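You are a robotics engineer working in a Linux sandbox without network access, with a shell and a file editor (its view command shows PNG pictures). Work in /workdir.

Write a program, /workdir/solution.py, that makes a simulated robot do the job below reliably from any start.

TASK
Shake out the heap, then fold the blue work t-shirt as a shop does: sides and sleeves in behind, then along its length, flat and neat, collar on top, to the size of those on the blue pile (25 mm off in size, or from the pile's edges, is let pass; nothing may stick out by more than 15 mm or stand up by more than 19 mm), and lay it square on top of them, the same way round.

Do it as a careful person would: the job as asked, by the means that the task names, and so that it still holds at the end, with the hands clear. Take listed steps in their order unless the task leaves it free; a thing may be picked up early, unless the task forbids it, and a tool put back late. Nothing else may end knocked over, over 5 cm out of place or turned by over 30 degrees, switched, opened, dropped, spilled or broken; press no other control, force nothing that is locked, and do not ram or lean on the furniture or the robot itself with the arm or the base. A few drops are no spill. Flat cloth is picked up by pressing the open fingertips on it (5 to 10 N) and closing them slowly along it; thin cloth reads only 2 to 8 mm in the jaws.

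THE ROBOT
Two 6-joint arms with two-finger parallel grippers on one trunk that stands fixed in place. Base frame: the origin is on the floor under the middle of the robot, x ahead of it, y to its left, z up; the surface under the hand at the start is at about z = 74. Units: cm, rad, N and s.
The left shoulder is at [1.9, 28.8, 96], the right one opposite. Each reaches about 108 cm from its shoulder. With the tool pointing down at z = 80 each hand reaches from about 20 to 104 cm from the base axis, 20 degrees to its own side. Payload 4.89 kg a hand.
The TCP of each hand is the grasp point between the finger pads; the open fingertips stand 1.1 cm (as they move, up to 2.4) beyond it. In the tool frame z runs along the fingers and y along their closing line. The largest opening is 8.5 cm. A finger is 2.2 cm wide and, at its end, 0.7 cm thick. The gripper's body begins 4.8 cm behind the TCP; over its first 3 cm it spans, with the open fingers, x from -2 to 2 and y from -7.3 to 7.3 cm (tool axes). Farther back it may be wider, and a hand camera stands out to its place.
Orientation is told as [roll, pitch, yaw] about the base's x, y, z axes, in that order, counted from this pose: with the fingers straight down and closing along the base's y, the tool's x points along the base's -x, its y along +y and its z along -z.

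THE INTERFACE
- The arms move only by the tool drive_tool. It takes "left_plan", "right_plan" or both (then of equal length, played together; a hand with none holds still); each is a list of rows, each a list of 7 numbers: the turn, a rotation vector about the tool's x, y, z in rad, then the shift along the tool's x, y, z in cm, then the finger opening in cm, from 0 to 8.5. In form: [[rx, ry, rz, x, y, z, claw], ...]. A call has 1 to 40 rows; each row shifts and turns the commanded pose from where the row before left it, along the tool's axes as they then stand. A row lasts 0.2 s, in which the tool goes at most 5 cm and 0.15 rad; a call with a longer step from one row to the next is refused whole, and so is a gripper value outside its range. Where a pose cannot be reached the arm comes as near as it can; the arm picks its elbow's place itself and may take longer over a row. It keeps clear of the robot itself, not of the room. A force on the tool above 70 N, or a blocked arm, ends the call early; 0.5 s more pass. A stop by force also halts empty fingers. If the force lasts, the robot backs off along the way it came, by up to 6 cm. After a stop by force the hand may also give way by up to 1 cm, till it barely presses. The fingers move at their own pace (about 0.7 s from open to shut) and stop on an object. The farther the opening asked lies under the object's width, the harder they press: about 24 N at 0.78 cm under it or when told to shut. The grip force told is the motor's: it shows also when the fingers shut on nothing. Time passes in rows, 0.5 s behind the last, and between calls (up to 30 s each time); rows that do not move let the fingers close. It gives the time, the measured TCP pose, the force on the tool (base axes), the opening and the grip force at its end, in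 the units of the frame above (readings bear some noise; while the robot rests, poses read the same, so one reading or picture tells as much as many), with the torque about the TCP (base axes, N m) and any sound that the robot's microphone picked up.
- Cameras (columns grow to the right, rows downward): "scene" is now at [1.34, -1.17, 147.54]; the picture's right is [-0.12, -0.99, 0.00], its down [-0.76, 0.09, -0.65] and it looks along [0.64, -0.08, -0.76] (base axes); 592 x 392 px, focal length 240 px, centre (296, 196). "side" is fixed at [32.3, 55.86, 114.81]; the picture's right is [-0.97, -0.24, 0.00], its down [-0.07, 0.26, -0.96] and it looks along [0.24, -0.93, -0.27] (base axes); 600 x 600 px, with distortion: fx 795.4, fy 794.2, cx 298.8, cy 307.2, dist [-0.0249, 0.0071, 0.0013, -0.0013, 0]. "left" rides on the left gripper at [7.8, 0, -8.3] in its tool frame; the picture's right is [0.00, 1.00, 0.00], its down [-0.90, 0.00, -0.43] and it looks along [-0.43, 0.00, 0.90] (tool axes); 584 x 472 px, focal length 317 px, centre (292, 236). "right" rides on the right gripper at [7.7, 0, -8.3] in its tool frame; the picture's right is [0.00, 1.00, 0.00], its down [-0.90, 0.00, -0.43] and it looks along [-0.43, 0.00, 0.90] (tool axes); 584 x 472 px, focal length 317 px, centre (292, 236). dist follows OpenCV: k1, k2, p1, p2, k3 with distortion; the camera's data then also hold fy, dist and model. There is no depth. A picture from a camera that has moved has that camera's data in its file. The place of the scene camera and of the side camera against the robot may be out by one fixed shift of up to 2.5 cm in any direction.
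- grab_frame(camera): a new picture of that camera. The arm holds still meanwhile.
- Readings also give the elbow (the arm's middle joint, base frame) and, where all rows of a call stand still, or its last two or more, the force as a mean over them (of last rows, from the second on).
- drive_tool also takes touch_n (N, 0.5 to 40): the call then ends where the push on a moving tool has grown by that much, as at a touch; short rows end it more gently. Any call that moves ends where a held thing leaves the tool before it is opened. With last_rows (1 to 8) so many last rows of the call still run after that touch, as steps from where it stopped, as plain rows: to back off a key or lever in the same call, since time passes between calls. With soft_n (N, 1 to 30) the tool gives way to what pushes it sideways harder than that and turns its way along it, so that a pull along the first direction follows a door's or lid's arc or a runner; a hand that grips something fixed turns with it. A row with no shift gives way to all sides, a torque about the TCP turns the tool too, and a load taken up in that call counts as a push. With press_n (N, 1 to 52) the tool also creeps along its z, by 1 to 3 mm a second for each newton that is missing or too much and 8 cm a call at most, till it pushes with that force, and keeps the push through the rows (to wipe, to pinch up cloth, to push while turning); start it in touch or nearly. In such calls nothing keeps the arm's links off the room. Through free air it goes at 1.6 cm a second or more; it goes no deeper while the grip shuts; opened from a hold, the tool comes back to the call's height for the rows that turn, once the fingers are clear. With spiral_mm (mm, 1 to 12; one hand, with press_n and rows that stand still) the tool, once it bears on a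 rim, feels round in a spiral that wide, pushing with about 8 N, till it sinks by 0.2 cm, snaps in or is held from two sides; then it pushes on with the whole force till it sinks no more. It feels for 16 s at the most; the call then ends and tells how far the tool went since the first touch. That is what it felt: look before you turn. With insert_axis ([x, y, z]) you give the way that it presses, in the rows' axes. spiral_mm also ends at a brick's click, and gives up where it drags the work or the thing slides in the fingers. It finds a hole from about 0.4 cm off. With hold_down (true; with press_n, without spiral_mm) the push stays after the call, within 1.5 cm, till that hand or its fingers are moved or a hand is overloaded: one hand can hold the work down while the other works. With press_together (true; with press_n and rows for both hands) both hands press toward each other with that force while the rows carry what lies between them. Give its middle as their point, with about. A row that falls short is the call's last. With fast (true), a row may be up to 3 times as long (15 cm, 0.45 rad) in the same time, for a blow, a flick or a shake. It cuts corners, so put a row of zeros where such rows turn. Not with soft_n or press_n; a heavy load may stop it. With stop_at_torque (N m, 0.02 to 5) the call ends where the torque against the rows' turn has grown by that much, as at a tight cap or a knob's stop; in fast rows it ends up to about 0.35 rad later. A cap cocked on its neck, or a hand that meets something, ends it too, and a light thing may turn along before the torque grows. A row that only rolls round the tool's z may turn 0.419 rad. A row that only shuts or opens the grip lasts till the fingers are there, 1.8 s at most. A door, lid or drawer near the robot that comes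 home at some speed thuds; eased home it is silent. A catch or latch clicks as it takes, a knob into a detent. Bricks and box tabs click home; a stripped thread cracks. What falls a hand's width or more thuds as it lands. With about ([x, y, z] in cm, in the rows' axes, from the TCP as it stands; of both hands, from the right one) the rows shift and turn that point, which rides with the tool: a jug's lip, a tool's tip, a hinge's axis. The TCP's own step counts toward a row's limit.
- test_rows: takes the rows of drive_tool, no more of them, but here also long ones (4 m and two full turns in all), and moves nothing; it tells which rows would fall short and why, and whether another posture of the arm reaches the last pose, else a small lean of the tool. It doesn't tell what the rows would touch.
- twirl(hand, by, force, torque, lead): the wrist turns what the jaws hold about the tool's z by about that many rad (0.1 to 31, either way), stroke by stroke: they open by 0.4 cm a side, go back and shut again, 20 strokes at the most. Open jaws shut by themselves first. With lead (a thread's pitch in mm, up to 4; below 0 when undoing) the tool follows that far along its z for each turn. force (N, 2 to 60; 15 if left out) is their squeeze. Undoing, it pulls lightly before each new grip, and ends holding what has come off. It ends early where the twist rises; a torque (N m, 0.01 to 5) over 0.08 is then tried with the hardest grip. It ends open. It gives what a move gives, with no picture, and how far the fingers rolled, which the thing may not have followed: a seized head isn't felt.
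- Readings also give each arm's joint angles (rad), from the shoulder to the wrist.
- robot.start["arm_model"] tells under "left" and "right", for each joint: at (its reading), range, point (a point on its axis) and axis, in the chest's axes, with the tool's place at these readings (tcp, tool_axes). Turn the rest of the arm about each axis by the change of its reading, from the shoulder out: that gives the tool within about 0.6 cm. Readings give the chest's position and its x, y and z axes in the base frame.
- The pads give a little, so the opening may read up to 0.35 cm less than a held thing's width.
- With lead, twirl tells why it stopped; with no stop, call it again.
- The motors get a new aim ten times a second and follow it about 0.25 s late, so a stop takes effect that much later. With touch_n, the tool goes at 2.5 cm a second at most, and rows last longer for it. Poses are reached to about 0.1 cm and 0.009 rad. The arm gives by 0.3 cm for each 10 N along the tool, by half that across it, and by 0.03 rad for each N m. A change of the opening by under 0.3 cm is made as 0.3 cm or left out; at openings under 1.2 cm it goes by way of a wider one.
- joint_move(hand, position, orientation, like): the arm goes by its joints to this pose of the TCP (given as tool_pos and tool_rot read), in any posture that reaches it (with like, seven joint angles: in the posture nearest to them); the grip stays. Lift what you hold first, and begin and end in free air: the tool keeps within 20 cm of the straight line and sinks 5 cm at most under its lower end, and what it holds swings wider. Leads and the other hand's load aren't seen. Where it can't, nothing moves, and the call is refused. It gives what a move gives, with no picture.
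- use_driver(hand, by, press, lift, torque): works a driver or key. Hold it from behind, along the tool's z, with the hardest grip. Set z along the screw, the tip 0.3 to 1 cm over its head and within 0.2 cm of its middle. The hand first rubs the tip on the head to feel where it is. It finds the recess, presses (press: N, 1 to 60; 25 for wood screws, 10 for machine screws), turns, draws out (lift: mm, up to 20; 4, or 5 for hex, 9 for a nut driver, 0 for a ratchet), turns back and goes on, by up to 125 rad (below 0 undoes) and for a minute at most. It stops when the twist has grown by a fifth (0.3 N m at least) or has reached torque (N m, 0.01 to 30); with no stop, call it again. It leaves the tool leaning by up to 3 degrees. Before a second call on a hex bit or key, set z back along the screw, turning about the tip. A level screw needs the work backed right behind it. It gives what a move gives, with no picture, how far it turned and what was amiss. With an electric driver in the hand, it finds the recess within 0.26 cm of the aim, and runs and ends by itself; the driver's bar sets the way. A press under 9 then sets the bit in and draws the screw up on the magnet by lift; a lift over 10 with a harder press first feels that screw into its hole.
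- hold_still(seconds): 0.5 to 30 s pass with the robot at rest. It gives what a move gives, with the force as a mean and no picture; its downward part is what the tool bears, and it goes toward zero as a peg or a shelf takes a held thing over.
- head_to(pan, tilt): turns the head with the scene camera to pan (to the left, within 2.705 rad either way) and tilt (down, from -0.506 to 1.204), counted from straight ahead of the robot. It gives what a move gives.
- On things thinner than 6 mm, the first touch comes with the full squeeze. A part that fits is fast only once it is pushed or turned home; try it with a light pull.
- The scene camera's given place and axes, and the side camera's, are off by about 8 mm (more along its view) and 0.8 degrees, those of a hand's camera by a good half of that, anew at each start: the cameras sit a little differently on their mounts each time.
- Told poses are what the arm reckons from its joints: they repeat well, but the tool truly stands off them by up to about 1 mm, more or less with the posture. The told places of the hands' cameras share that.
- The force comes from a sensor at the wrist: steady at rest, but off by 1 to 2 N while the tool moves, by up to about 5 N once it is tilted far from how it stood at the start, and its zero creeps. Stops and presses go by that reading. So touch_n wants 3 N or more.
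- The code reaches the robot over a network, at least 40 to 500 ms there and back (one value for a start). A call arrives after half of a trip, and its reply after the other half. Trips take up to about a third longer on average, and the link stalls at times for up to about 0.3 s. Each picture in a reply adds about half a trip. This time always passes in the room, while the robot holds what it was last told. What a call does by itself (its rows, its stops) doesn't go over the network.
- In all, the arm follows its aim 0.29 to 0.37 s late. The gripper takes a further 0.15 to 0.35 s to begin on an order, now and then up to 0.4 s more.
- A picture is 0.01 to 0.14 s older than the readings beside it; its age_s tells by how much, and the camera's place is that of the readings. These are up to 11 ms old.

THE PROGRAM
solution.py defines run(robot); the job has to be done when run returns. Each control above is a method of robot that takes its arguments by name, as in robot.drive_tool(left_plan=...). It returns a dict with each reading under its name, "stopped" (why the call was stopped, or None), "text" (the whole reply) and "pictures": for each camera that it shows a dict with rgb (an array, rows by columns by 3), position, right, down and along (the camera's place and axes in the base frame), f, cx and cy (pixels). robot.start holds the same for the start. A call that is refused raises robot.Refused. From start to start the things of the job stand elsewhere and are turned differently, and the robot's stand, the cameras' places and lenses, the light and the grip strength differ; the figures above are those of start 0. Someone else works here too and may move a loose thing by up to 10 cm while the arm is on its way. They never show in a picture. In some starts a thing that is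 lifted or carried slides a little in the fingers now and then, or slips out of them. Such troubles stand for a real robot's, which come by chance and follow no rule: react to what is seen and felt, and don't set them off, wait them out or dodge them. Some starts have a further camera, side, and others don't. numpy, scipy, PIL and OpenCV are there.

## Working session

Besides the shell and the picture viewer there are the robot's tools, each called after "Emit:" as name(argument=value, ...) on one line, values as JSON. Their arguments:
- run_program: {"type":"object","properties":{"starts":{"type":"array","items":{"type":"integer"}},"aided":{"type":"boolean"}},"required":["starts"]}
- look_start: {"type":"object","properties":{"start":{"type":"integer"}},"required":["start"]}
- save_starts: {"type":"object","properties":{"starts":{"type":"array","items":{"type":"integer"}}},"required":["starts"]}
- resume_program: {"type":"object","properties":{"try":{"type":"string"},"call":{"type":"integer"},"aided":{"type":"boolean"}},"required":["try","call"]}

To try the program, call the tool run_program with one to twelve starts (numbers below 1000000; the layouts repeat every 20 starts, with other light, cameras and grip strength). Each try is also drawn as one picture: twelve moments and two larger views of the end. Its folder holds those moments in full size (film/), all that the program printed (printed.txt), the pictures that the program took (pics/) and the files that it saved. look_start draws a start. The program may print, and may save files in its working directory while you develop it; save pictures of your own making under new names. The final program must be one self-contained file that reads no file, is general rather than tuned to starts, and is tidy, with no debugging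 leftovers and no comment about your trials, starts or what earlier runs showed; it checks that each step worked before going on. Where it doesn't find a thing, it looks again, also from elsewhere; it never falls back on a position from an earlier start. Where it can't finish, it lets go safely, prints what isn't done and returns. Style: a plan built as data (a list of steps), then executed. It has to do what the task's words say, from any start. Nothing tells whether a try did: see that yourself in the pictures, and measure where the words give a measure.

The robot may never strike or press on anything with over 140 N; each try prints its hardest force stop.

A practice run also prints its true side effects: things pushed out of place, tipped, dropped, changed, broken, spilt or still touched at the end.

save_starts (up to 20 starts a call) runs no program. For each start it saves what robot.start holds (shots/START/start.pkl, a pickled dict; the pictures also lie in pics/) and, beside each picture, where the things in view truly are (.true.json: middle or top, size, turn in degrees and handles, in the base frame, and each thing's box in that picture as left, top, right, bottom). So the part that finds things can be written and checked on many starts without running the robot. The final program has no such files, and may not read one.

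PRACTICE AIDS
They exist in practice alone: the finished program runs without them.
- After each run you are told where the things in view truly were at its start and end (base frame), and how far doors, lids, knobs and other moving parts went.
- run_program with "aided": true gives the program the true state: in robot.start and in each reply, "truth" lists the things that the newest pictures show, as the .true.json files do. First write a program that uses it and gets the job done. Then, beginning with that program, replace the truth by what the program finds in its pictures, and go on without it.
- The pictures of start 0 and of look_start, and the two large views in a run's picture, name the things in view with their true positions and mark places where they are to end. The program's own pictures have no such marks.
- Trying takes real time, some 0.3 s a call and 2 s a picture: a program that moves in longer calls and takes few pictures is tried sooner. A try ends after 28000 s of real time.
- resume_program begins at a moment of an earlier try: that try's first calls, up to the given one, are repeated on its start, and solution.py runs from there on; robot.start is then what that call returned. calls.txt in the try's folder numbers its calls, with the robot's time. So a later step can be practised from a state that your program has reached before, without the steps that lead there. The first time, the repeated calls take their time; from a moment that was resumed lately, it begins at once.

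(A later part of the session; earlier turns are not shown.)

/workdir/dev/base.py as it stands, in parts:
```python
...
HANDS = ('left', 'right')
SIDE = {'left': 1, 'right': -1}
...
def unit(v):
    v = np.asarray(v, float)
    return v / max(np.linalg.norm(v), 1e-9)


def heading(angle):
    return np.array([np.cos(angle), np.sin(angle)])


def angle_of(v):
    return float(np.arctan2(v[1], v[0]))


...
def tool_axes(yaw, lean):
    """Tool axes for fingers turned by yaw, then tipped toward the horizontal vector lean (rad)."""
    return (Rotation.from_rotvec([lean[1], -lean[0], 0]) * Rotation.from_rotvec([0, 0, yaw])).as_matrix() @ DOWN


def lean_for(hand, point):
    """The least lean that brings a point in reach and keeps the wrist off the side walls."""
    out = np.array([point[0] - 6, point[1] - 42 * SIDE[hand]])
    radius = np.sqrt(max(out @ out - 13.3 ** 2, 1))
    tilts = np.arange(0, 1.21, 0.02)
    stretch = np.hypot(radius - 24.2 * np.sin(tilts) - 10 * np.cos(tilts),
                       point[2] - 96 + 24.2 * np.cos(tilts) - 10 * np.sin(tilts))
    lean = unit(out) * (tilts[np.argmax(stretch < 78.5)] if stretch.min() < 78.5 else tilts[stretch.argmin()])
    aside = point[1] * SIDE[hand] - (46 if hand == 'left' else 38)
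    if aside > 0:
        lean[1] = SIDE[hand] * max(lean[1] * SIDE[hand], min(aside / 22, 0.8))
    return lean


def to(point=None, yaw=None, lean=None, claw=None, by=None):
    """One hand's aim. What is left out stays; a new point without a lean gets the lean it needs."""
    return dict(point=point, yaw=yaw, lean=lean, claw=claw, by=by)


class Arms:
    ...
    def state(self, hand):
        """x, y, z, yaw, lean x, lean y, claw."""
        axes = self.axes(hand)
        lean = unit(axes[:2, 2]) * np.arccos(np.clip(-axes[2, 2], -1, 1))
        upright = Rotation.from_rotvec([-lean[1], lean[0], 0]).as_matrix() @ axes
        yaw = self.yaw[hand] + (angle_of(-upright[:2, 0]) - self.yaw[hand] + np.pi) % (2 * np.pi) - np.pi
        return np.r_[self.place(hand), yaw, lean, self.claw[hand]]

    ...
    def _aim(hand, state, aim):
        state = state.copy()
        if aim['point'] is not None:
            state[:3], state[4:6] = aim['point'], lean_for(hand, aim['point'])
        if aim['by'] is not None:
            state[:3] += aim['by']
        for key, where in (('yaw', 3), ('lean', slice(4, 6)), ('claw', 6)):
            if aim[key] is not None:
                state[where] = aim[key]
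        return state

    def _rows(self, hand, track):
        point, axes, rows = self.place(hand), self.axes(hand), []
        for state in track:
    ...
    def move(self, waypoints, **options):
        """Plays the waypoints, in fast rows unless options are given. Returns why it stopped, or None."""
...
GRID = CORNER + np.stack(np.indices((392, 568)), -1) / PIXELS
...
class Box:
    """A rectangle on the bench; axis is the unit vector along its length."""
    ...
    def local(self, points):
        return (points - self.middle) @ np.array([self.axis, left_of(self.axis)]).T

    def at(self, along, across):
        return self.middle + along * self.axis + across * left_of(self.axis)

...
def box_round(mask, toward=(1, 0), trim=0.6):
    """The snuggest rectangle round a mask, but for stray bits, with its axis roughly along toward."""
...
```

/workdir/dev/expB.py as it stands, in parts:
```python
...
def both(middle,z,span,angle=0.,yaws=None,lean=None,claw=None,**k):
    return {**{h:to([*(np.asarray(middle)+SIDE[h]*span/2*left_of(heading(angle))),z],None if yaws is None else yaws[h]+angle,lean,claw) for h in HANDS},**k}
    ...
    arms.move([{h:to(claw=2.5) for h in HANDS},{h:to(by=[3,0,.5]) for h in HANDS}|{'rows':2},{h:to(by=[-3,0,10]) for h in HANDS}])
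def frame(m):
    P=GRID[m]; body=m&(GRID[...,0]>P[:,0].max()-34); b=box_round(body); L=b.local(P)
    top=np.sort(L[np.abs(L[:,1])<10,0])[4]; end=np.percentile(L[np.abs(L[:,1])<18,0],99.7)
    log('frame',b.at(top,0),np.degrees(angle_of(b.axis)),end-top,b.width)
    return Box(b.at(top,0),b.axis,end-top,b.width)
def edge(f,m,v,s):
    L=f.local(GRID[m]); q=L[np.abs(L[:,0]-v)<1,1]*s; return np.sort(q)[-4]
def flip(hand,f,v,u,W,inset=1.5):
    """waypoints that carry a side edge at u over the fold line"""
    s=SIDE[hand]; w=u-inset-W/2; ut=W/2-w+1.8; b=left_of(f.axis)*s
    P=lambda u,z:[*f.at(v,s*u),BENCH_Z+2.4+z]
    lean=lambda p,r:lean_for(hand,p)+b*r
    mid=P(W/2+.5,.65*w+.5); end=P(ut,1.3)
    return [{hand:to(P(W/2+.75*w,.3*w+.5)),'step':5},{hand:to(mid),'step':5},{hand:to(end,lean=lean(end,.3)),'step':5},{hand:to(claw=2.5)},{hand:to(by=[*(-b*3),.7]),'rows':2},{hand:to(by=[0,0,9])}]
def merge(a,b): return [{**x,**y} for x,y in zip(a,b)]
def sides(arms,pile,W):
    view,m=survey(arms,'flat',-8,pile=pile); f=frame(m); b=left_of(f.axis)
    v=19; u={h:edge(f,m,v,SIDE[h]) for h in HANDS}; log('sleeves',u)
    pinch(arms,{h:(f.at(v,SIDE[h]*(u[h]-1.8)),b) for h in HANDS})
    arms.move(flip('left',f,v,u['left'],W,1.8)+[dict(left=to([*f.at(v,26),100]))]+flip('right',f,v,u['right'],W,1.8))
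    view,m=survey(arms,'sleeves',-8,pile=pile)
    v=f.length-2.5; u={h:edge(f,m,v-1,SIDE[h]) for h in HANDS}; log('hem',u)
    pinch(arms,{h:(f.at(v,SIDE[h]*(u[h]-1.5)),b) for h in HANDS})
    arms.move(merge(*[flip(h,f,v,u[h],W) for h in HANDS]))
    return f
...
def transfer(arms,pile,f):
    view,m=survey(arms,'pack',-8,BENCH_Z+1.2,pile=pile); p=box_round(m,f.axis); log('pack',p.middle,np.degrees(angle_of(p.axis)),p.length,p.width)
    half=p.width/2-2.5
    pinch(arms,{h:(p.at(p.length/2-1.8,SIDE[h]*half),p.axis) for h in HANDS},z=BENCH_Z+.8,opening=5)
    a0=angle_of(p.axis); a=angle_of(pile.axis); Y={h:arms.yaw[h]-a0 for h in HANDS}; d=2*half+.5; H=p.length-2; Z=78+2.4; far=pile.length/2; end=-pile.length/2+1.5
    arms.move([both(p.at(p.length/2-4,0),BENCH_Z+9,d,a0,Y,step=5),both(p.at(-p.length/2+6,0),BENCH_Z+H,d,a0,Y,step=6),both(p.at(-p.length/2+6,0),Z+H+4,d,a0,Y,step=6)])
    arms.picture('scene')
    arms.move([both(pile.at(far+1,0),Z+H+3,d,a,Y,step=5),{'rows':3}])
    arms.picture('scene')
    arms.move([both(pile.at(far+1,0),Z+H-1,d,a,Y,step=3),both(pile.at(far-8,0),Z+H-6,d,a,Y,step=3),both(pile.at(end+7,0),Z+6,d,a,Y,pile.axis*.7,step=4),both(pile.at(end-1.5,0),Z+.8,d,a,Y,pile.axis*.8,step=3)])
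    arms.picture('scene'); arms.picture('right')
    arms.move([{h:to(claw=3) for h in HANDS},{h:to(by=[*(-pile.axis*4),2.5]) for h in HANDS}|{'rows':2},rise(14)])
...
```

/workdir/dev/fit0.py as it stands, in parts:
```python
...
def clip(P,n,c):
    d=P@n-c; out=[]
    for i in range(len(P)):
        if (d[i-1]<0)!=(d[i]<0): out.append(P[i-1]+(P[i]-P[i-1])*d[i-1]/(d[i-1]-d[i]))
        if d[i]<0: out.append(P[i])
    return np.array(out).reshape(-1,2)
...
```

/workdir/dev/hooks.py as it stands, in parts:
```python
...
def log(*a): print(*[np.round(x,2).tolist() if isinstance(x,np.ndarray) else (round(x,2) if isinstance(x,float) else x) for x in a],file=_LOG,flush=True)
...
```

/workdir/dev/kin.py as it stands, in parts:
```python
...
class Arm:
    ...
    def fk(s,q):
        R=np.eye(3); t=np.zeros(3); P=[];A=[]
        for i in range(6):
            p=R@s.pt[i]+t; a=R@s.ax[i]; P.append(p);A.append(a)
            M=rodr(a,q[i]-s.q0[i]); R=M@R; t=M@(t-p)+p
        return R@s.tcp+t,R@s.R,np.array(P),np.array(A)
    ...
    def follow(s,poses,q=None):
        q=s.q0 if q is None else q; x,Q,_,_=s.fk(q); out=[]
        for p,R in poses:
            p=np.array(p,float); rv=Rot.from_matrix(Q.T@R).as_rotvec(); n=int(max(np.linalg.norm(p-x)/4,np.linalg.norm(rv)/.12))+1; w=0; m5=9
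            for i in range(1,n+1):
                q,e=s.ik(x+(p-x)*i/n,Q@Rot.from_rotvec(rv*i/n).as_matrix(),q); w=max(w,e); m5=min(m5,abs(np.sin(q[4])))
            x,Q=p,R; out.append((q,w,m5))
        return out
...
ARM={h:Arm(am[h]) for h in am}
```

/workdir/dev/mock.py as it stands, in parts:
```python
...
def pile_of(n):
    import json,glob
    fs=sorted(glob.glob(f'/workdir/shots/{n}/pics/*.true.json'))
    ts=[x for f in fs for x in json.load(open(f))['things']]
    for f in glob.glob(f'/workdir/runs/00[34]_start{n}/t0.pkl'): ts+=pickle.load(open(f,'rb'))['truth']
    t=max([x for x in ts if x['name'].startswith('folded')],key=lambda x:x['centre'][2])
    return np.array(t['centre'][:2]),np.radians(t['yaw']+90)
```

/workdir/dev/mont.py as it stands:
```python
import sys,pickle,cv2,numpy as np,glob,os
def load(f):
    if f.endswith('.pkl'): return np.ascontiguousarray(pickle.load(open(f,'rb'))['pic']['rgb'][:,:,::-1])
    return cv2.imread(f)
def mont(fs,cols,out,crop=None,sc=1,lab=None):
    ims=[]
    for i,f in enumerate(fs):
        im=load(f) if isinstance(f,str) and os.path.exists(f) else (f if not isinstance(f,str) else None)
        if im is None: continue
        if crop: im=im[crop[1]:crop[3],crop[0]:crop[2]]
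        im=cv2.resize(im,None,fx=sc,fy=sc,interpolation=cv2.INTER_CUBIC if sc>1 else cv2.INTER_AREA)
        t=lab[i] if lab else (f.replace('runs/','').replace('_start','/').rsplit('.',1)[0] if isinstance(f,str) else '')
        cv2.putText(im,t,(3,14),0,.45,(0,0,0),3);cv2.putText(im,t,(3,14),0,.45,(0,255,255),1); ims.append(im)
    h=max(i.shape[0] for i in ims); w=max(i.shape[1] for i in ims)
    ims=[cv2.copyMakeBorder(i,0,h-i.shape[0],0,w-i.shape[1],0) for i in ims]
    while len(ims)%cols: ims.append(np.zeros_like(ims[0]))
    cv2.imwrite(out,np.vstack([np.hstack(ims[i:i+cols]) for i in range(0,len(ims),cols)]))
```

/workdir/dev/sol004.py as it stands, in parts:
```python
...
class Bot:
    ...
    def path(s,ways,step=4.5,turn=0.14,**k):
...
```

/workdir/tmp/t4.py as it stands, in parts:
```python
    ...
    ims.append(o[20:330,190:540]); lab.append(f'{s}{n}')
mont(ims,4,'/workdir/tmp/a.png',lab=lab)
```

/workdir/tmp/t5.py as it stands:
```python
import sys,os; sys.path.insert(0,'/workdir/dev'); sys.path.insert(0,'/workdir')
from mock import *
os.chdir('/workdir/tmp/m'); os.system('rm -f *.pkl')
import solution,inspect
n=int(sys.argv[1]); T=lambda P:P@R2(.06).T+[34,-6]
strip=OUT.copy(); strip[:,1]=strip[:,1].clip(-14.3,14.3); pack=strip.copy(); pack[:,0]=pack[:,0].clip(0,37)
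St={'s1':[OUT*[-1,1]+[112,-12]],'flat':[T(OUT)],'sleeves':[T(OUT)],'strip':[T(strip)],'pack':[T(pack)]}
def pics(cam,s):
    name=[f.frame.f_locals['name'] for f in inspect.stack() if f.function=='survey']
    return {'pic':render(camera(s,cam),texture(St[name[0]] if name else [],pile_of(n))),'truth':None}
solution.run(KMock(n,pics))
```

```bash
cd /workdir; python3 - <<'E'
s=open('dev/base.py').read()
a=s.index('def lean_for'); b=s.index('def to(')
s=s[:a]+'''def arm_base(hand):
    return np.array([6.0, 42.0 * SIDE[hand]])


def reach(z, tilt, arm=78.5):
    """How far from its base axis an arm brings the TCP at height z, with the tool tipped outward by tilt."""
    rise = z - 96 + 24.2 * np.cos(tilt) - 10 * np.sin(tilt)
    return np.hypot(np.sqrt(np.maximum(arm ** 2 - rise ** 2, 0)) + 24.2 * np.sin(tilt) + 10 * np.cos(tilt), 13.3)


def lean_for(hand, point, wish=(0, 0)):
    """The lean nearest to wish that has a point in reach and keeps the wrist off the side walls."""
    out = np.asarray(point[:2]) - arm_base(hand)
    radius, out, lean = np.linalg.norm(out), unit(out), np.array(wish, float)
    tilts = np.arange(-0.7, 1.21, 0.02)
    reaches = reach(point[2], tilts)
    least = tilts[np.argmax(reaches >= min(radius, reaches.max()))]
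    most = max(np.arcsin(np.clip((radius - 26) / 24.2, -1, 1)), 0)
    lean += out * (max(min(lean @ out, most), least) - lean @ out)
    aside = point[1] * SIDE[hand] - (46 if hand == 'left' else 38)
    if aside > 0:
        lean[1] = SIDE[hand] * max(lean[1] * SIDE[hand], min(aside / 22, 0.8))
    return lean


def within_reach(hand, point):
    """The point, drawn toward the arm's base as far as it must be."""
    out = np.asarray(point[:2]) - arm_base(hand)
    farthest = reach(point[2], np.arange(0, 1.21, 0.02), 80.8).max()
    return np.r_[arm_base(hand) + unit(out) * min(np.linalg.norm(out), farthest), point[2]]


'''+s[b:]
s=s.replace('''            state[:3], state[4:6] = aim['point'], lean_for(hand, aim['point'])
''','''            state[:3], state[4:6] = aim['point'], 0
''').replace('''                state[where] = aim[key]
        return state''','''                state[where] = aim[key]
        if aim['point'] is not None or aim['by'] is not None:
            state[:3] = within_reach(hand, state[:3])
            state[4:6] = lean_for(hand, state[:3], state[4:6])
        return state''')
s=s.replace("a new point without a lean gets the lean it needs.","at a new point the tool stands upright if it can.")
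open('dev/base.py','w').write(s)
s=open('dev/expB.py').read()
a=s.index('def frame'); b=s.index('def edge')
s=s[:a]+'''def frame(m):
    P=GRID[m]; b=box_round(m&(GRID[...,0]>P[:,0].max()-34)); L=b.local(P)
    top=np.sort(L[np.abs(L[:,1])<10,0])[4]; end=np.percentile(L[np.abs(L[:,1])<18,0],99.7)
    vs=np.arange(top+33,end-4,1.); ex=np.array([np.percentile(L[np.abs(L[:,0]-v)<.5,1],[0,100]) for v in vs])
    neck=np.percentile(L[(np.abs(L[:,0]-top-2.5)<.5)&(np.abs(L[:,1])<20),1],[0,100]).mean()
    o=b.at(top,neck); ax=unit(b.at(vs.mean(),np.median(ex.mean(1)))-o)
    log('frame',o,np.degrees(angle_of(ax)),np.degrees(angle_of(b.axis)),end-top,np.median(ex[:,1]-ex[:,0]))
    return Box(o,ax,end-top,np.median(ex[:,1]-ex[:,0]))
'''+s[b:]
s=s.replace("lean=lambda p,r:lean_for(hand,p)+b*r","lean=lambda p,r:b*r")
s=s.replace("arms.move(merge(*[flip(h,f,v,u[h],W) for h in HANDS]))","arms.move(flip('left',f,v,u['left'],W)+[dict(left=to([*f.at(v-8,24),92]))]+flip('right',f,v,u['right'],W))")
s=s.replace("both(pile.at(far+1,0),Z+H+3,d,a,Y,step=5)","both(pile.at(far-1,0),Z+H+3,d,a,Y,pile.axis*.9,step=5)").replace("both(pile.at(far+1,0),Z+H-1,d,a,Y,step=3),both(pile.at(far-8,0),Z+H-6,d,a,Y,step=3)","both(pile.at(far-1,0),Z+H-2,d,a,Y,pile.axis*.9,step=3),both(pile.at(far-9,0),Z+H-8,d,a,Y,pile.axis*.8,step=3)")
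open('dev/expB.py','w').write(s)
E
cat dev/base.py dev/hooks.py dev/expB.py > solution.py; python3 tmp/t5.py 4; grep -v "pic " tmp/m/log.txt | sed 's/F=\[0,0,0\]//g' | cut -c1-200 | grep -A20 -e "^pack" -e frame | grep -v "^#[23]"
```

```text
call 39 {'right jointstep': (3, np.float64(0.71))}
call 47 {'right short': (15, np.float64(2.8), array([ 77.,  35., 117.]))}
call 49 {'right short': (1, np.float64(4.1), array([ 78.,  36., 112.]))}
call 55 {'left jointstep': (0, np.float64(0.77))}
frame [33.97, -5.47] 2.63 2.0 68.86 47.56
sleeves {'left': np.float64(30.63525641400087), 'right': np.float64(33.93446112695786)}
hem {'left': np.float64(24.0080981424291), 'right': np.float64(23.5565718781181)}
profile [(6, np.float64(13.2), np.float64(14.1)), (12, np.float64(13.5), np.float64(14.6)), (18, np.float64(13.7), np.float64(14.4)), (24, np.float64(13.6), np.float64(14.4)), (30, np.float64(13.8), n
#41 t=58.4 dt=1.1 n=2 real=0 | l [50.0,42.0,108.0] w=4.0  | r [67.1,-8.0,119.2] w=8.5  
pack [52.91, -5.08] 3.63 35.74 28.13
#43 t=60.7 dt=2.3 n=8 real=0 | l [68.2,7.5,77.4] w=5.0  | r [69.7,-15.6,77.4] w=5.0  
#44 t=62.6 dt=1.9 n=6 real=0 | l [68.2,7.5,77.4] w=0.35  | r [69.7,-15.6,77.4] w=0.35  
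#45 t=65.3 dt=2.7 n=10 real=0 | l [40.3,6.0,118.1] w=0.35  | r [41.8,-17.6,118.1] w=0.35  
#47 t=69.2 dt=3.9 n=16 real=0 | l [72.8,60.0,117.1] w=0.35  | r [77.5,35.3,114.6] w=0.35  
#49 t=73.3 dt=4.1 n=17 real=0 | l [40.1,50.7,81.2] w=0.35  | r [46.6,28.0,81.2] w=0.35  
#52 t=75.0 dt=1.7 n=5 real=0 | l [36.3,49.6,97.7] w=3.0  | r [42.8,26.8,97.7] w=3.0  
#53 t=77.1 dt=2.1 n=7 real=0 | l [70.7,41.1,117.6] w=8.5  | r [50.0,-42.0,108.0] w=4.0  
pile [60.34, 44.21] 16.0 35.06 26.92
#55 t=78.6 dt=1.5 n=4 real=0 | l [41.0,39.1,89.1] w=8.5  | r [50.0,-42.0,108.0] w=4.0  
```

```bash
cd /workdir; python3 - <<'E'
import sys; sys.path.insert(0,'dev')
from kin import *
for h in ARM:
    x,Q,P,A=ARM[h].fk(ARM[h].q0); b=P[0][:2]; W=x-24.2*Q[:,2]; n=A[1]
    print(h,P.round(1).tolist(),x.round(1),n.round(2),'plane dir',np.degrees(np.arctan2(*np.cross(n,[0,0,1])[1::-1])),'W dir',np.degrees(np.arctan2(*(W[:2]-b)[::-1])),ARM[h].rng.round(1).tolist())
E
python3 - <<'E'
s=open('/workdir/dev/base.py').read()
a=s.index('def reach('); b=s.index('def to(')
s=s[:a]+'''def stretch(hand, point, lean):
    """The distance from shoulder to wrist that a tool pose asks of an arm (81.7 cm is a straight arm)."""
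    tilt = np.linalg.norm(lean)
    wrist = np.asarray(point[:2]) - 24.2 * np.sin(tilt) * unit(lean) - arm_base(hand)
    aside = np.arcsin(min(13.3 / np.linalg.norm(wrist), 1))
    tipped = np.arctan2(np.sin(tilt) * unit(lean) @ heading(angle_of(wrist) + SIDE[hand] * aside), np.cos(tilt))
    return np.hypot(np.linalg.norm(wrist) * np.cos(aside) - 10 * np.cos(tipped),
                    point[2] - 96 + 24.2 * np.cos(tilt) - 10 * np.sin(tipped))


def lean_for(hand, point, wish=(0, 0)):
    """The lean nearest to wish that has a point in reach and keeps the wrist off the side walls."""
    out = np.asarray(point[:2]) - arm_base(hand)
    lean = np.array(wish, float)
    lean -= unit(out) * max(lean @ unit(out) - np.arcsin(np.clip((np.linalg.norm(out) - 26) / 24.2, 0, 1)), 0)
    aside = point[1] * SIDE[hand] - (46 if hand == 'left' else 38)
    if aside > 0:
        lean[1] = SIDE[hand] * max(lean[1] * SIDE[hand], min(aside / 22, 0.8))
    leans = np.linspace(lean, unit(out) * 1.2, 41)
    return leans[np.argmin([max(stretch(hand, point, each), 78.5) for each in leans])]


def within_reach(hand, point):
    """The point, drawn toward the arm's base as far as it must be."""
    out = np.r_[unit(np.asarray(point[:2]) - arm_base(hand)), 0]
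    for _ in range(3):
        point = point - out * max(stretch(hand, point, lean_for(hand, point)) - 80.8, 0)
    return point


'''+s[b:]
open('/workdir/dev/base.py','w').write(s)
E
cd /workdir; cat dev/base.py dev/hooks.py dev/expB.py > solution.py; python3 - <<'E'
import sys,os; sys.path.insert(0,'/workdir/dev'); sys.path.insert(0,'/workdir'); os.chdir('/workdir/tmp/m')
from kin import *; import solution as s
for h in ARM:
    for p,l in [((80,0,100),(.5,.4)),((80,0,100),(.5,-.4)),((70,10,120),(.9,0))]:
        q=ARM[h].follow([(p,s.tool_axes(0,l))])[0][0]; P=ARM[h].fk(q)[2]; n=ARM[h].fk(q)[3][1]; d=P[3]-P[1]; print(h,np.linalg.norm(d-n*(d@n)).round(1),s.stretch(h,p,np.array(l)).round(1))
E
python3 tmp/t5.py 4; grep "^#4[79]" tmp/m/log.txt
```

```text
left [[6.0, 42.0, 96.0], [1.9, 28.8, 96.0], [12.7, 39.2, 137.9], [48.9, 27.8, 128.0], [45.1, 15.7, 128.0], [54.6, 12.7, 118.0]] [ 54.6  12.7 103.8] [0.3  0.95 0.  ] plane dir -17.451092586354985 W dir -31.103971379417548 [[-3.0, 3.0], [-1.7, 2.0], [0.0, 2.9], [-1.2, 4.8], [-3.0, 3.0], [-3.1, 3.1]]
right [[6.0, -42.0, 96.0], [8.6, -28.4, 96.0], [11.0, -42.2, 138.2], [49.1, -49.6, 132.3], [51.5, -37.1, 132.3], [61.3, -39.0, 122.3]] [ 61.3 -39.1 108.1] [0.19 0.98 0.  ] plane dir -10.906518957950453 W dir 3.101654641031093 [[-3.0, 3.0], [-1.7, 2.0], [0.0, 2.9], [-1.2, 4.8], [-3.0, 3.0], [-3.1, 3.1]]
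left 73.1 73.1
left 63.9 63.9
left 56.6 56.7
right 63.8 63.9
right 73.1 73.1
right 68.3 68.4
call 39 {'right jointstep': (3, np.float64(0.71))}
call 55 {'left jointstep': (0, np.float64(0.78))}
#47 t=69.0 dt=3.9 n=16 real=0 | l [72.8,60.0,117.1] w=0.35 F=[0,0,0] | r [77.5,35.4,117.1] w=0.35 F=[0,0,0] 
#49 t=73.1 dt=4.1 n=17 real=0 | l [40.1,50.7,81.2] w=0.35 F=[0,0,0] | r [46.6,27.9,81.2] w=0.35 F=[0,0,0] 
```

```bash
cd /workdir; sed -i "s/(46 if hand == 'left' else 38)/(49 if hand == 'left' else 38)/" dev/base.py; cat dev/base.py dev/hooks.py dev/expB.py > solution.py; python3 tmp/t5.py 4;  python3 tmp/t5.py 19; sed -n 28,32p runs/004_start4/calls.txt
```

```text
call 39 {'right jointstep': (3, np.float64(0.71))}
call 55 {'left jointstep': (0, np.float64(0.78))}
call 39 {'right jointstep': (3, np.float64(0.71))}
call 49 {'arms': (16, array([-7.4,  0. ,  2. ]))}
call 52 {'arms': (4, array([-6.5,  2. ,  3. ]))}
call 53 {'arms': (0, array([-0.3,  0. ,  2. ]))}
call 55 {'left jointstep': (0, np.float64(0.75))}
28 72.9 s grab_frame
29 80.7 s drive_tool
30 81.0 s grab_frame
31 84.3 s drive_tool
32 92.2 s drive_tool
```

Emit:
resume_program(try="004_start4", call=30, aided=true)

```text
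start 4: the program ran to its end; ended at 217 s after 56 calls; force stops 0; side effects: none; picture: runs/007_start4/film.png
truly, at the start (base frame, cm): blue work t-shirt middle [59.4, -6.6, 78.6], its own corners (two of the hem, then the upper outer ends) [[69.2, -10.9, 74.2], [66.0, -9.0, 74.1], [69.0, -2.7, 77.0], [69.0, -4.1, 74.4]], the middle of its top edge [53.6, -4.5, 81.9], 12% lying open
truly, at the end (base frame, cm): blue work t-shirt middle [64.0, 45.3, 78.7], its own corners (two of the hem, then the upper outer ends) [[74.9, 34.0, 75.8], [64.1, 62.4, 74.4], [70.3, 56.2, 78.0], [79.8, 33.9, 75.4]], the middle of its top edge [79.6, 49.2, 75.6], 35% lying open; folded work t-shirt middle [60.1, 44.4, 76.9], turned -74.0 degrees; folded work t-shirt middle [60.5, 43.9, 74.9], turned -77.0 degrees
```

```bash
cd /workdir; cat > dev/v.py <<'E'
import sys,glob,pickle,cv2,numpy as np,os
sys.path.insert(0,'/workdir/dev')
from mont import mont,load
def view(f,x=(26,110),y=(-52,34),sc=1.25,edge=False):
    d=pickle.load(open(f,'rb')); im=(255*(d['view']/255.)**.85).astype('u1')
    if f.endswith('pile.pkl'): x,y=(30,90),(14,74); sc*=84/60
    im=cv2.resize(im,None,fx=sc,fy=sc,interpolation=cv2.INTER_CUBIC); k=4*sc
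    if edge and d['mask'] is not None:
        for c in cv2.findContours(d['mask'].astype('u1'),0,1)[0]: cv2.polylines(im,[(c*sc).astype('i4')],True,(0,255,255),1)
    for m in d['marks']:
        P=((np.atleast_2d(np.array(m,float))[:,:2]-[16,-64])[:,::-1]*k).astype('i4')
        if len(P)==1: cv2.circle(im,tuple(map(int,P[0])),4,(0,0,255),1)
        else: cv2.polylines(im,[P],len(P)>2,(0,255,0),1)
    im=np.ascontiguousarray(im[int((x[0]-16)*k):int((x[1]-16)*k),int((y[0]+64)*k):int((y[1]+64)*k)][::-1,::-1])
    for a in range(30,110,10): cv2.putText(im,f'-{a}',(0,int((x[1]-a)*k)+3),0,.33,(0,0,200),1)
    for a in range(-50,80,10): cv2.putText(im,f'|{a}',(int((y[1]-a)*k)-1,im.shape[0]-3),0,.33,(0,0,200),1)
    return im
def views(pats,cols,out='/workdir/tmp/a.png',**k):
    fs=[f for p in pats for f in sorted(glob.glob('/workdir/runs/'+p))]
    ims=[view(f,**k) if os.path.basename(f)[0]=='v' else load(f) for f in fs]
    w=ims[0].shape[1]; ims=[i if i.shape[1]==w else cv2.resize(i,(w,int(i.shape[0]*w/i.shape[1])),interpolation=cv2.INTER_AREA) for i in ims]
    mont(ims,cols,out,lab=[f.split('runs/')[1].replace('_start','/').replace('.pkl','')[4:] for f in fs])
E
python3 -c "
import sys; sys.path.insert(0,'dev')
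from v import *
views(['007*/v*'],4)"; cut -c1-230 runs/007_start4/log.txt | sed 's/np.float64//g' | grep -v "pic right {.*XX"
```

```text
#1 t=83.5 dt=2.5 n=2 real=3 | l [68.5,40.1,117.6] w=8.53 F=[-0.4,0.3,-0.5] | r [49.9,-41.9,108.0] w=4.08 F=[-0.1,-0.9,-0.2] 
#2 pic left {'top_z': 77.1, 'own_corners': [[50.3, -39.2, 74.3], [50.5, 9.5, 75.0], [96.9, 18.1, 76.0], [95.3, -46.6, 75.7]], 'lies_open': 0.73, 'neck': [86.4, -16.3, 74.6]}
pile [59.4, 44.12] 15.0 33.7 27.21
#3 t=87.1 dt=3.6 n=3 real=4 | l [49.9,42.0,108.2] w=4.0 F=[0.3,-0.1,-0.1] | r [59.2,-12.1,115.0] w=8.47 F=[0.2,-1.2,-0.4] 
#4 pic right {'top_z': 77.1, 'own_corners': [[50.3, -39.2, 74.3], [50.5, 9.5, 75.0], [96.9, 18.1, 76.0], [95.3, -46.6, 75.7]], 'lies_open': 0.73, 'neck': [86.4, -16.3, 74.6]}
#5 t=88.6 dt=1.5 n=2 real=1 | l [49.9,42.0,108.2] w=4.0 F=[0.3,-0.1,-0.6] | r [67.2,-12.0,119.2] w=8.47 F=[0.1,0.4,-0.3] 
#6 pic right {'top_z': 77.1, 'own_corners': [[50.3, -39.2, 74.3], [50.5, 9.5, 75.0], [96.9, 18.1, 76.0], [95.3, -46.6, 75.7]], 'lies_open': 0.73, 'neck': [86.4, -16.3, 74.6]}
hem [50.42, 8.25] [50.67, -37.5]
#7 t=91.5 dt=2.9 n=8 real=7 | l [52.0,6.4,76.6] w=4.0 F=[-0.1,0.3,0.8] | r [52.4,-35.7,76.7] w=3.95 F=[0.2,0.1,0.2] 
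#8 t=104.1 dt=12.6 n=6 real=163 | l [52.1,6.4,76.6] w=0.75 F=[1.6,0.4,6.9] | r [52.5,-35.7,76.6] w=0.8 F=[1.7,0.3,7.2] 
#9 pic left {'top_z': 77.1, 'own_corners': [[51.1, -38.5, 74.5], [51.1, 7.9, 75.4], [96.3, 18.4, 75.9], [94.1, -46.6, 75.7]], 'lies_open': 0.74, 'neck': [85.9, -16.3, 74.6]}
#10 pic right {'top_z': 77.1, 'own_corners': [[51.1, -38.5, 74.5], [51.1, 7.9, 75.4], [96.3, 18.4, 75.9], [94.1, -46.6, 75.7]], 'lies_open': 0.74, 'neck': [85.9, -16.3, 74.6]}
#11 t=107.2 dt=3.1 n=7 real=38 | l [46.2,15.4,149.7] w=0.33 F=[0.4,-0.3,-0.5] | r [46.3,-23.5,149.8] w=0.33 F=[0.3,1.2,-1.1] 
#12 t=109.9 dt=2.7 n=6 real=35 | l [46.3,19.0,149.7] w=0.33 F=[0.5,-2.6,0.0] | r [46.2,-27.3,149.7] w=0.33 F=[0.3,4.1,-0.6] stopped in row 5 (right hand): the force on the tool changed by as much as was asked; the commanded pose n
taut 45.12
#13 pic scene {'top_z': 149.2, 'own_corners': [[45.6, -28.2, 147.2], [46.6, 20.2, 148.0], [45.0, 18.0, 91.6], [45.5, -30.1, 92.8]], 'lies_open': 0.08, 'neck': [47.6, -7.0, 83.5]}
#14 t=116.2 dt=6.3 n=25 real=84 | l [97.7,20.6,78.0] w=0.33 F=[0.4,-1.9,0.3] | r [100.2,-24.5,77.8] w=0.33 F=[-0.9,2.6,0.2] 
#15 pic left {'top_z': 77.5, 'own_corners': [[99.8, -25.6, 75.5], [97.7, 22.0, 76.5], [45.7, 20.8, 76.1], [49.5, -32.7, 75.7]], 'lies_open': 0.91, 'neck': [37.2, -8.7, 74.2]}
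#16 pic scene {'top_z': 77.5, 'own_corners': [[99.8, -25.6, 75.5], [97.8, 22.0, 76.5], [45.8, 20.8, 76.1], [49.6, -32.7, 75.7]], 'lies_open': 0.91, 'neck': [37.3, -8.7, 74.2]}
#17 t=118.9 dt=2.7 n=4 real=30 | l [97.8,20.6,88.4] w=2.52 F=[0.1,-0.3,0.5] | r [100.4,-24.6,88.4] w=2.52 F=[-0.7,1.4,0.9] 
#18 t=121.1 dt=2.2 n=6 real=16 | l [50.1,41.9,108.2] w=4.0 F=[-0.1,-0.1,0.0] | r [59.2,-8.0,115.2] w=8.53 F=[0.6,-0.8,-0.9] 
#19 pic right {'top_z': 76.8, 'own_corners': [[99.3, -23.5, 76.6], [100.6, 21.5, 75.6], [45.8, 20.8, 76.1], [49.6, -32.7, 75.7]], 'lies_open': 0.95, 'neck': [37.3, -8.7, 74.2]}
#20 t=122.6 dt=1.5 n=2 real=2 | l [50.0,41.9,108.2] w=4.0 F=[0.0,0.1,-0.2] | r [67.1,-8.0,119.1] w=8.53 F=[0.1,0.8,-0.2] 
#21 pic right {'top_z': 76.8, 'own_corners': [[99.3, -23.5, 76.6], [100.6, 21.5, 75.6], [45.8, 20.8, 76.1], [49.6, -32.7, 75.7]], 'lies_open': 0.95, 'neck': [37.3, -8.7, 74.2]}
frame [35.68, -7.71] 4.43 4.0 67.5 46.65
sleeves {'left': (28.33697494604555), 'right': (27.536112156037987)}
#22 t=125.4 dt=2.8 n=7 real=10 | l [52.6,20.1,76.8] w=4.0 F=[0.2,-0.1,0.5] | r [57.1,-32.0,76.8] w=4.0 F=[-0.6,0.2,1.7] 
#23 t=133.8 dt=8.4 n=6 real=103 | l [52.7,20.1,76.8] w=0.72 F=[1.1,-1.9,6.9] | r [57.1,-32.0,76.8] w=0.65 F=[-0.3,0.3,6.9] 
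#24 t=140.5 dt=6.7 n=23 real=89 | l [52.6,19.6,99.7] w=2.48 F=[0.1,-0.2,0.2] | r [54.7,-8.0,87.2] w=2.52 F=[-1.0,-1.2,-0.2] 
#25 t=142.7 dt=2.2 n=3 real=9 | l [50.0,42.1,107.9] w=4.08 F=[0.2,-0.3,-0.2] | r [59.2,-7.9,115.1] w=8.53 F=[0.6,-1.0,-0.7] 
#26 pic right {'top_z': 79.1, 'own_corners': [[102.5, -17.2, 74.4], [96.8, 20.8, 75.2], [47.9, -3.9, 77.0], [48.2, -12.4, 77.0]], 'lies_open': 0.63, 'neck': [37.5, -8.8, 74.2]}
#27 t=144.5 dt=1.8 n=2 real=2 | l [50.0,42.0,107.9] w=4.08 F=[-0.2,-0.3,-0.1] | r [67.1,-8.0,119.2] w=8.53 F=[-0.1,0.9,-0.7] 
#28 pic right {'top_z': 79.1, 'own_corners': [[102.5, -17.2, 74.4], [96.8, 20.8, 75.2], [47.9, -3.9, 77.0], [48.2, -12.4, 77.0]], 'lies_open': 0.63, 'neck': [37.5, -8.8, 74.2]}
hem {'left': (22.655631684705536), 'right': (16.517521475625134)}
#29 t=147.6 dt=3.1 n=9 real=8 | l [98.9,18.4,77.0] w=4.08 F=[0.9,-0.4,1.0] | r [101.6,-17.7,77.1] w=4.08 F=[-0.5,1.5,0.5] 
#30 t=156.3 dt=8.7 n=6 real=107 | l [99.2,18.4,76.7] w=0.15 F=[-0.2,-2.2,6.5] | r [101.8,-17.6,76.9] w=0.75 F=[-0.7,1.3,8.0] 
#31 t=162.1 dt=5.8 n=18 real=52 | l [90.6,20.7,91.6] w=2.55 F=[0.0,-0.3,-0.1] | r [101.5,-15.0,87.0] w=2.48 F=[-0.1,0.9,0.4] 
#32 t=164.3 dt=2.2 n=5 real=6 | l [50.0,41.7,108.0] w=4.05 F=[0.3,-0.3,0.0] | r [59.2,-8.2,115.1] w=8.47 F=[0.4,-1.3,-0.8] 
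#33 pic right {'top_z': 79.1, 'own_corners': [[102.3, -16.7, 74.6], [98.8, 5.9, 77.0], [48.0, -3.9, 76.9], [48.4, -12.5, 77.0]], 'lies_open': 0.6, 'neck': [37.5, -8.8, 74.2]}
#34 t=166.0 dt=1.7 n=2 real=2 | l [50.0,41.7,108.1] w=4.05 F=[0.3,0.1,0.2] | r [67.1,-8.0,119.2] w=8.47 F=[-0.2,0.7,-0.1] 
#35 pic right {'top_z': 79.1, 'own_corners': [[102.3, -16.7, 74.6], [98.8, 5.9, 77.0], [48.0, -3.9, 76.9], [48.4, -12.5, 77.0]], 'lies_open': 0.6, 'neck': [37.5, -8.8, 74.2]}
profile [(6, (14.8), (15.9)), (12, (14.6), (15.5)), (18, (14.4), (15.0)), (24, (14.4), (15.2)), (30, (14.6), (15.4)), (36, np.floa
#36 t=169.2 dt=3.2 n=9 real=10 | l [98.5,9.0,77.5] w=4.05 F=[1.0,-0.7,1.3] | r [100.6,-16.8,77.5] w=4.0 F=[0.0,1.4,0.1] 
#37 t=178.7 dt=9.5 n=6 real=86 | l [99.0,9.0,77.2] w=0.68 F=[0.5,-1.1,8.5] | r [101.2,-16.7,77.0] w=0.85 F=[-0.7,2.8,7.6] 
#38 t=183.2 dt=4.5 n=15 real=44 | l [43.5,4.9,90.0] w=2.52 F=[1.6,-1.2,0.7] | r [45.6,-21.2,90.1] w=2.48 F=[-0.4,1.9,0.2] 
#39 t=185.6 dt=2.4 n=4 real=10 | l [49.8,41.9,108.1] w=4.0 F=[-0.3,-0.3,0.2] | r [59.2,-8.0,115.1] w=8.53 F=[0.4,-0.6,-0.6] 
#40 pic right {'top_z': 81.5, 'own_corners': [[47.9, -20.2, 79.8], [46.0, 1.9, 76.1], [46.6, -3.6, 76.8], [46.6, -12.3, 76.9]], 'lies_open': 0.33, 'neck': [36.1, -8.2, 74.2]}
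#41 t=187.1 dt=1.5 n=2 real=1 | l [49.8,42.0,108.1] w=4.0 F=[-0.1,0.0,-0.1] | r [67.2,-8.0,119.1] w=8.53 F=[-0.1,0.9,-0.2] 
#42 pic right {'top_z': 81.5, 'own_corners': [[47.9, -20.2, 79.8], [46.0, 1.9, 76.1], [46.6, -3.6, 76.8], [46.6, -12.3, 76.9]], 'lies_open': 0.33, 'neck': [36.1, -8.2, 74.2]}
pack [54.01, -6.86] 1.93 35.62 31.36
#43 t=190.0 dt=2.9 n=8 real=10 | l [69.8,6.9,77.4] w=5.0 F=[0.3,-0.4,0.6] | r [70.8,-19.4,77.4] w=5.05 F=[0.2,0.3,1.4] 
#44 t=197.9 dt=7.9 n=6 real=123 | l [69.8,6.9,77.3] w=0.75 F=[1.1,-0.6,7.1] | r [70.8,-19.4,77.2] w=0.33 F=[1.6,0.4,6.4] 
#45 t=200.9 dt=3.0 n=10 real=49 | l [41.8,6.0,117.8] w=0.68 F=[0.2,-0.7,-1.2] | r [42.8,-20.8,117.7] w=0.25 F=[0.4,0.5,-1.2] 
#46 pic scene {'top_z': 117.8, 'own_corners': [[37.5, -24.3, 84.8], [39.3, 7.3, 90.5], [40.5, -1.6, 88.9], [41.5, -17.4, 85.2]], 'lies_open': 0.09, 'neck': [43.5, -7.0, 78.5]}
#47 t=205.7 dt=4.8 n=17 real=54 | l [71.1,61.3,117.0] w=0.65 F=[1.5,-2.0,0.4] | r [77.9,35.2,117.0] w=0.25 F=[1.3,4.7,-0.4] 
#48 pic scene {'top_z': 117.2, 'own_corners': [[77.6, 32.5, 85.4], [71.6, 65.3, 90.6], [74.3, 57.9, 89.0], [79.2, 35.8, 85.5]], 'lies_open': 0.09, 'neck': [78.5, 50.6, 80.3]}
#49 t=209.9 dt=4.2 n=17 real=47 | l [45.1,54.0,84.6] w=0.65 F=[1.9,-1.4,0.6] | r [50.8,27.8,83.9] w=0.2 F=[0.7,2.8,0.3]  left hand out of reach, approached as far as the arm can: row 15 (row 15: the arm would meet the robot's body
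#50 pic scene {'top_z': 84.3, 'own_corners': [[74.9, 34.0, 75.8], [64.1, 62.5, 74.4], [70.3, 56.2, 78.0], [79.8, 33.8, 75.4]], 'lies_open': 0.34, 'neck': [79.6, 49.2, 75.6]}
#51 pic right {'top_z': 84.3, 'own_corners': [[74.9, 34.0, 75.8], [64.1, 62.5, 74.4], [70.3, 56.2, 78.0], [79.8, 33.8, 75.4]], 'lies_open': 0.34, 'neck': [79.6, 49.2, 75.6]}
#52 t=212.3 dt=2.4 n=5 real=21 | l [44.9,54.0,84.8] w=3.05 F=[1.3,-1.0,0.8] | r [48.8,27.2,85.1] w=3.0 F=[0.2,2.2,-0.1]  left hand out of reach, approached as far as the arm can: row 2 (row 2: the arm would meet the robot's body; 
#53 t=214.8 dt=2.5 n=7 real=17 | l [70.0,41.2,117.7] w=8.47 F=[-0.9,0.4,-0.3] | r [49.7,-41.9,108.3] w=4.0 F=[-0.3,-0.6,-0.2] 
#54 pic left {'top_z': 81.4, 'own_corners': [[74.9, 34.0, 75.8], [64.1, 62.4, 74.4], [70.3, 56.2, 78.0], [79.8, 33.9, 75.4]], 'lies_open': 0.35, 'neck': [79.6, 49.2, 75.6]}
pile [61.18, 44.39] 13.5 37.24 35.45
#55 t=217.1 dt=2.3 n=4 real=3 | l [40.9,39.1,89.2] w=8.47 F=[1.1,-0.7,0.4] | r [49.7,-41.9,108.3] w=4.0 F=[-0.3,-0.1,-0.1] 
#56 pic left {'top_z': 81.4, 'own_corners': [[74.9, 34.0, 75.8], [64.1, 62.4, 74.4], [70.3, 56.2, 78.0], [79.8, 33.9, 75.4]], 'lies_open': 0.35, 'neck': [79.6, 49.2, 75.6]}
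```

View /workdir/tmp/a.png

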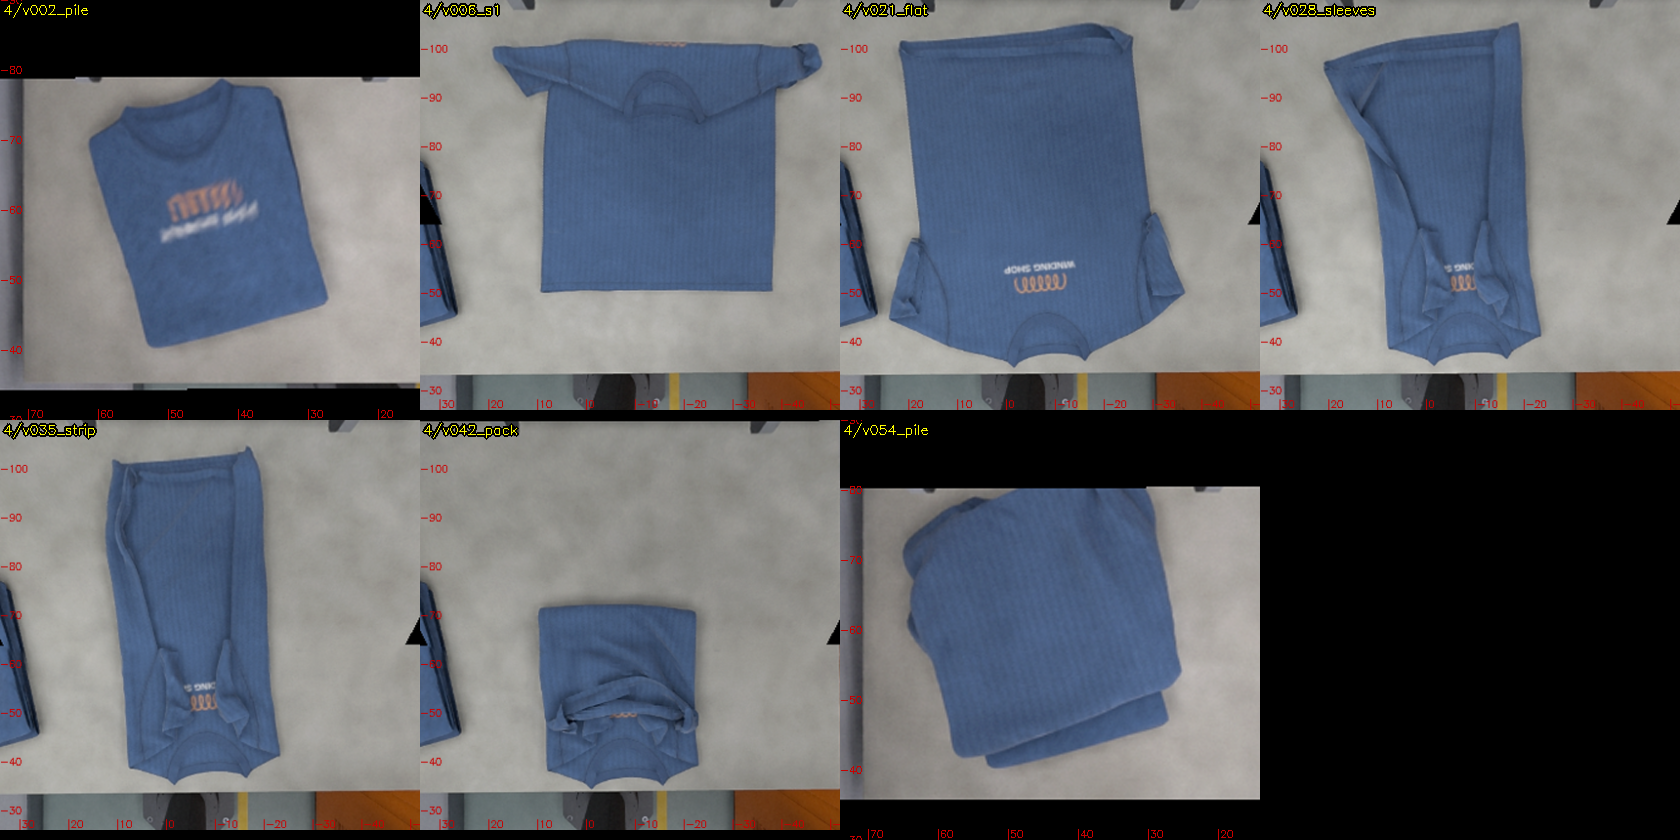

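```bash
cd /workdir; python3 -c "
import sys; sys.path.insert(0,'dev')
from v import *
views(['007*/p0'+n+'.pkl' for n in ['09','15','16','46','48','50','51','56']],4)"; grep -n -i "body" -m3 runs/007_start4/*.txt | cut -c1-400; ls runs/007_start4 runs/007_start4/pics | tr '\n' ' ' | cut -c1-600
```

```text
runs/007_start4/log.txt:57:#49 t=209.9 dt=4.2 n=17 real=47 | l [45.1,54.0,84.6] w=0.65 F=[1.9,-1.4,0.6] | r [50.8,27.8,83.9] w=0.2 F=[0.7,2.8,0.3]  left hand out of reach, approached as far as the arm can: row 15 (row 15: the arm would meet the robot's body; short by 1.6 cm and 0.052 rad)
runs/007_start4/log.txt:60:#52 t=212.3 dt=2.4 n=5 real=21 | l [44.9,54.0,84.8] w=3.05 F=[1.3,-1.0,0.8] | r [48.8,27.2,85.1] w=3.0 F=[0.2,2.2,-0.1]  left hand out of reach, approached as far as the arm can: row 2 (row 2: the arm would meet the robot's body; short by 2.2 cm and 0.07 rad)
runs/007_start4: calls.txt film film.png log.txt p002.pkl p004.pkl p006.pkl p009.pkl p010.pkl p013.pkl p015.pkl p016.pkl p019.pkl p021.pkl p026.pkl p028.pkl p033.pkl p035.pkl p040.pkl p042.pkl p046.pkl p048.pkl p050.pkl p051.pkl p054.pkl p056.pkl pics printed.txt solution.py v002_pile.pkl v006_s1.pkl v021_flat.pkl v028_sleeves.pkl v035_strip.pkl v042_pack.pkl v054_pile.pkl  runs/007_start4/pics: 040_scene.json 040_scene.png 042_left.json 042_left.png 045_right.json 045_right.png 047_right.json 047_right.png 051_left.json 051_left.png 052_right.json 052_right.png 056_scene.json 056_scene.png 05
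```

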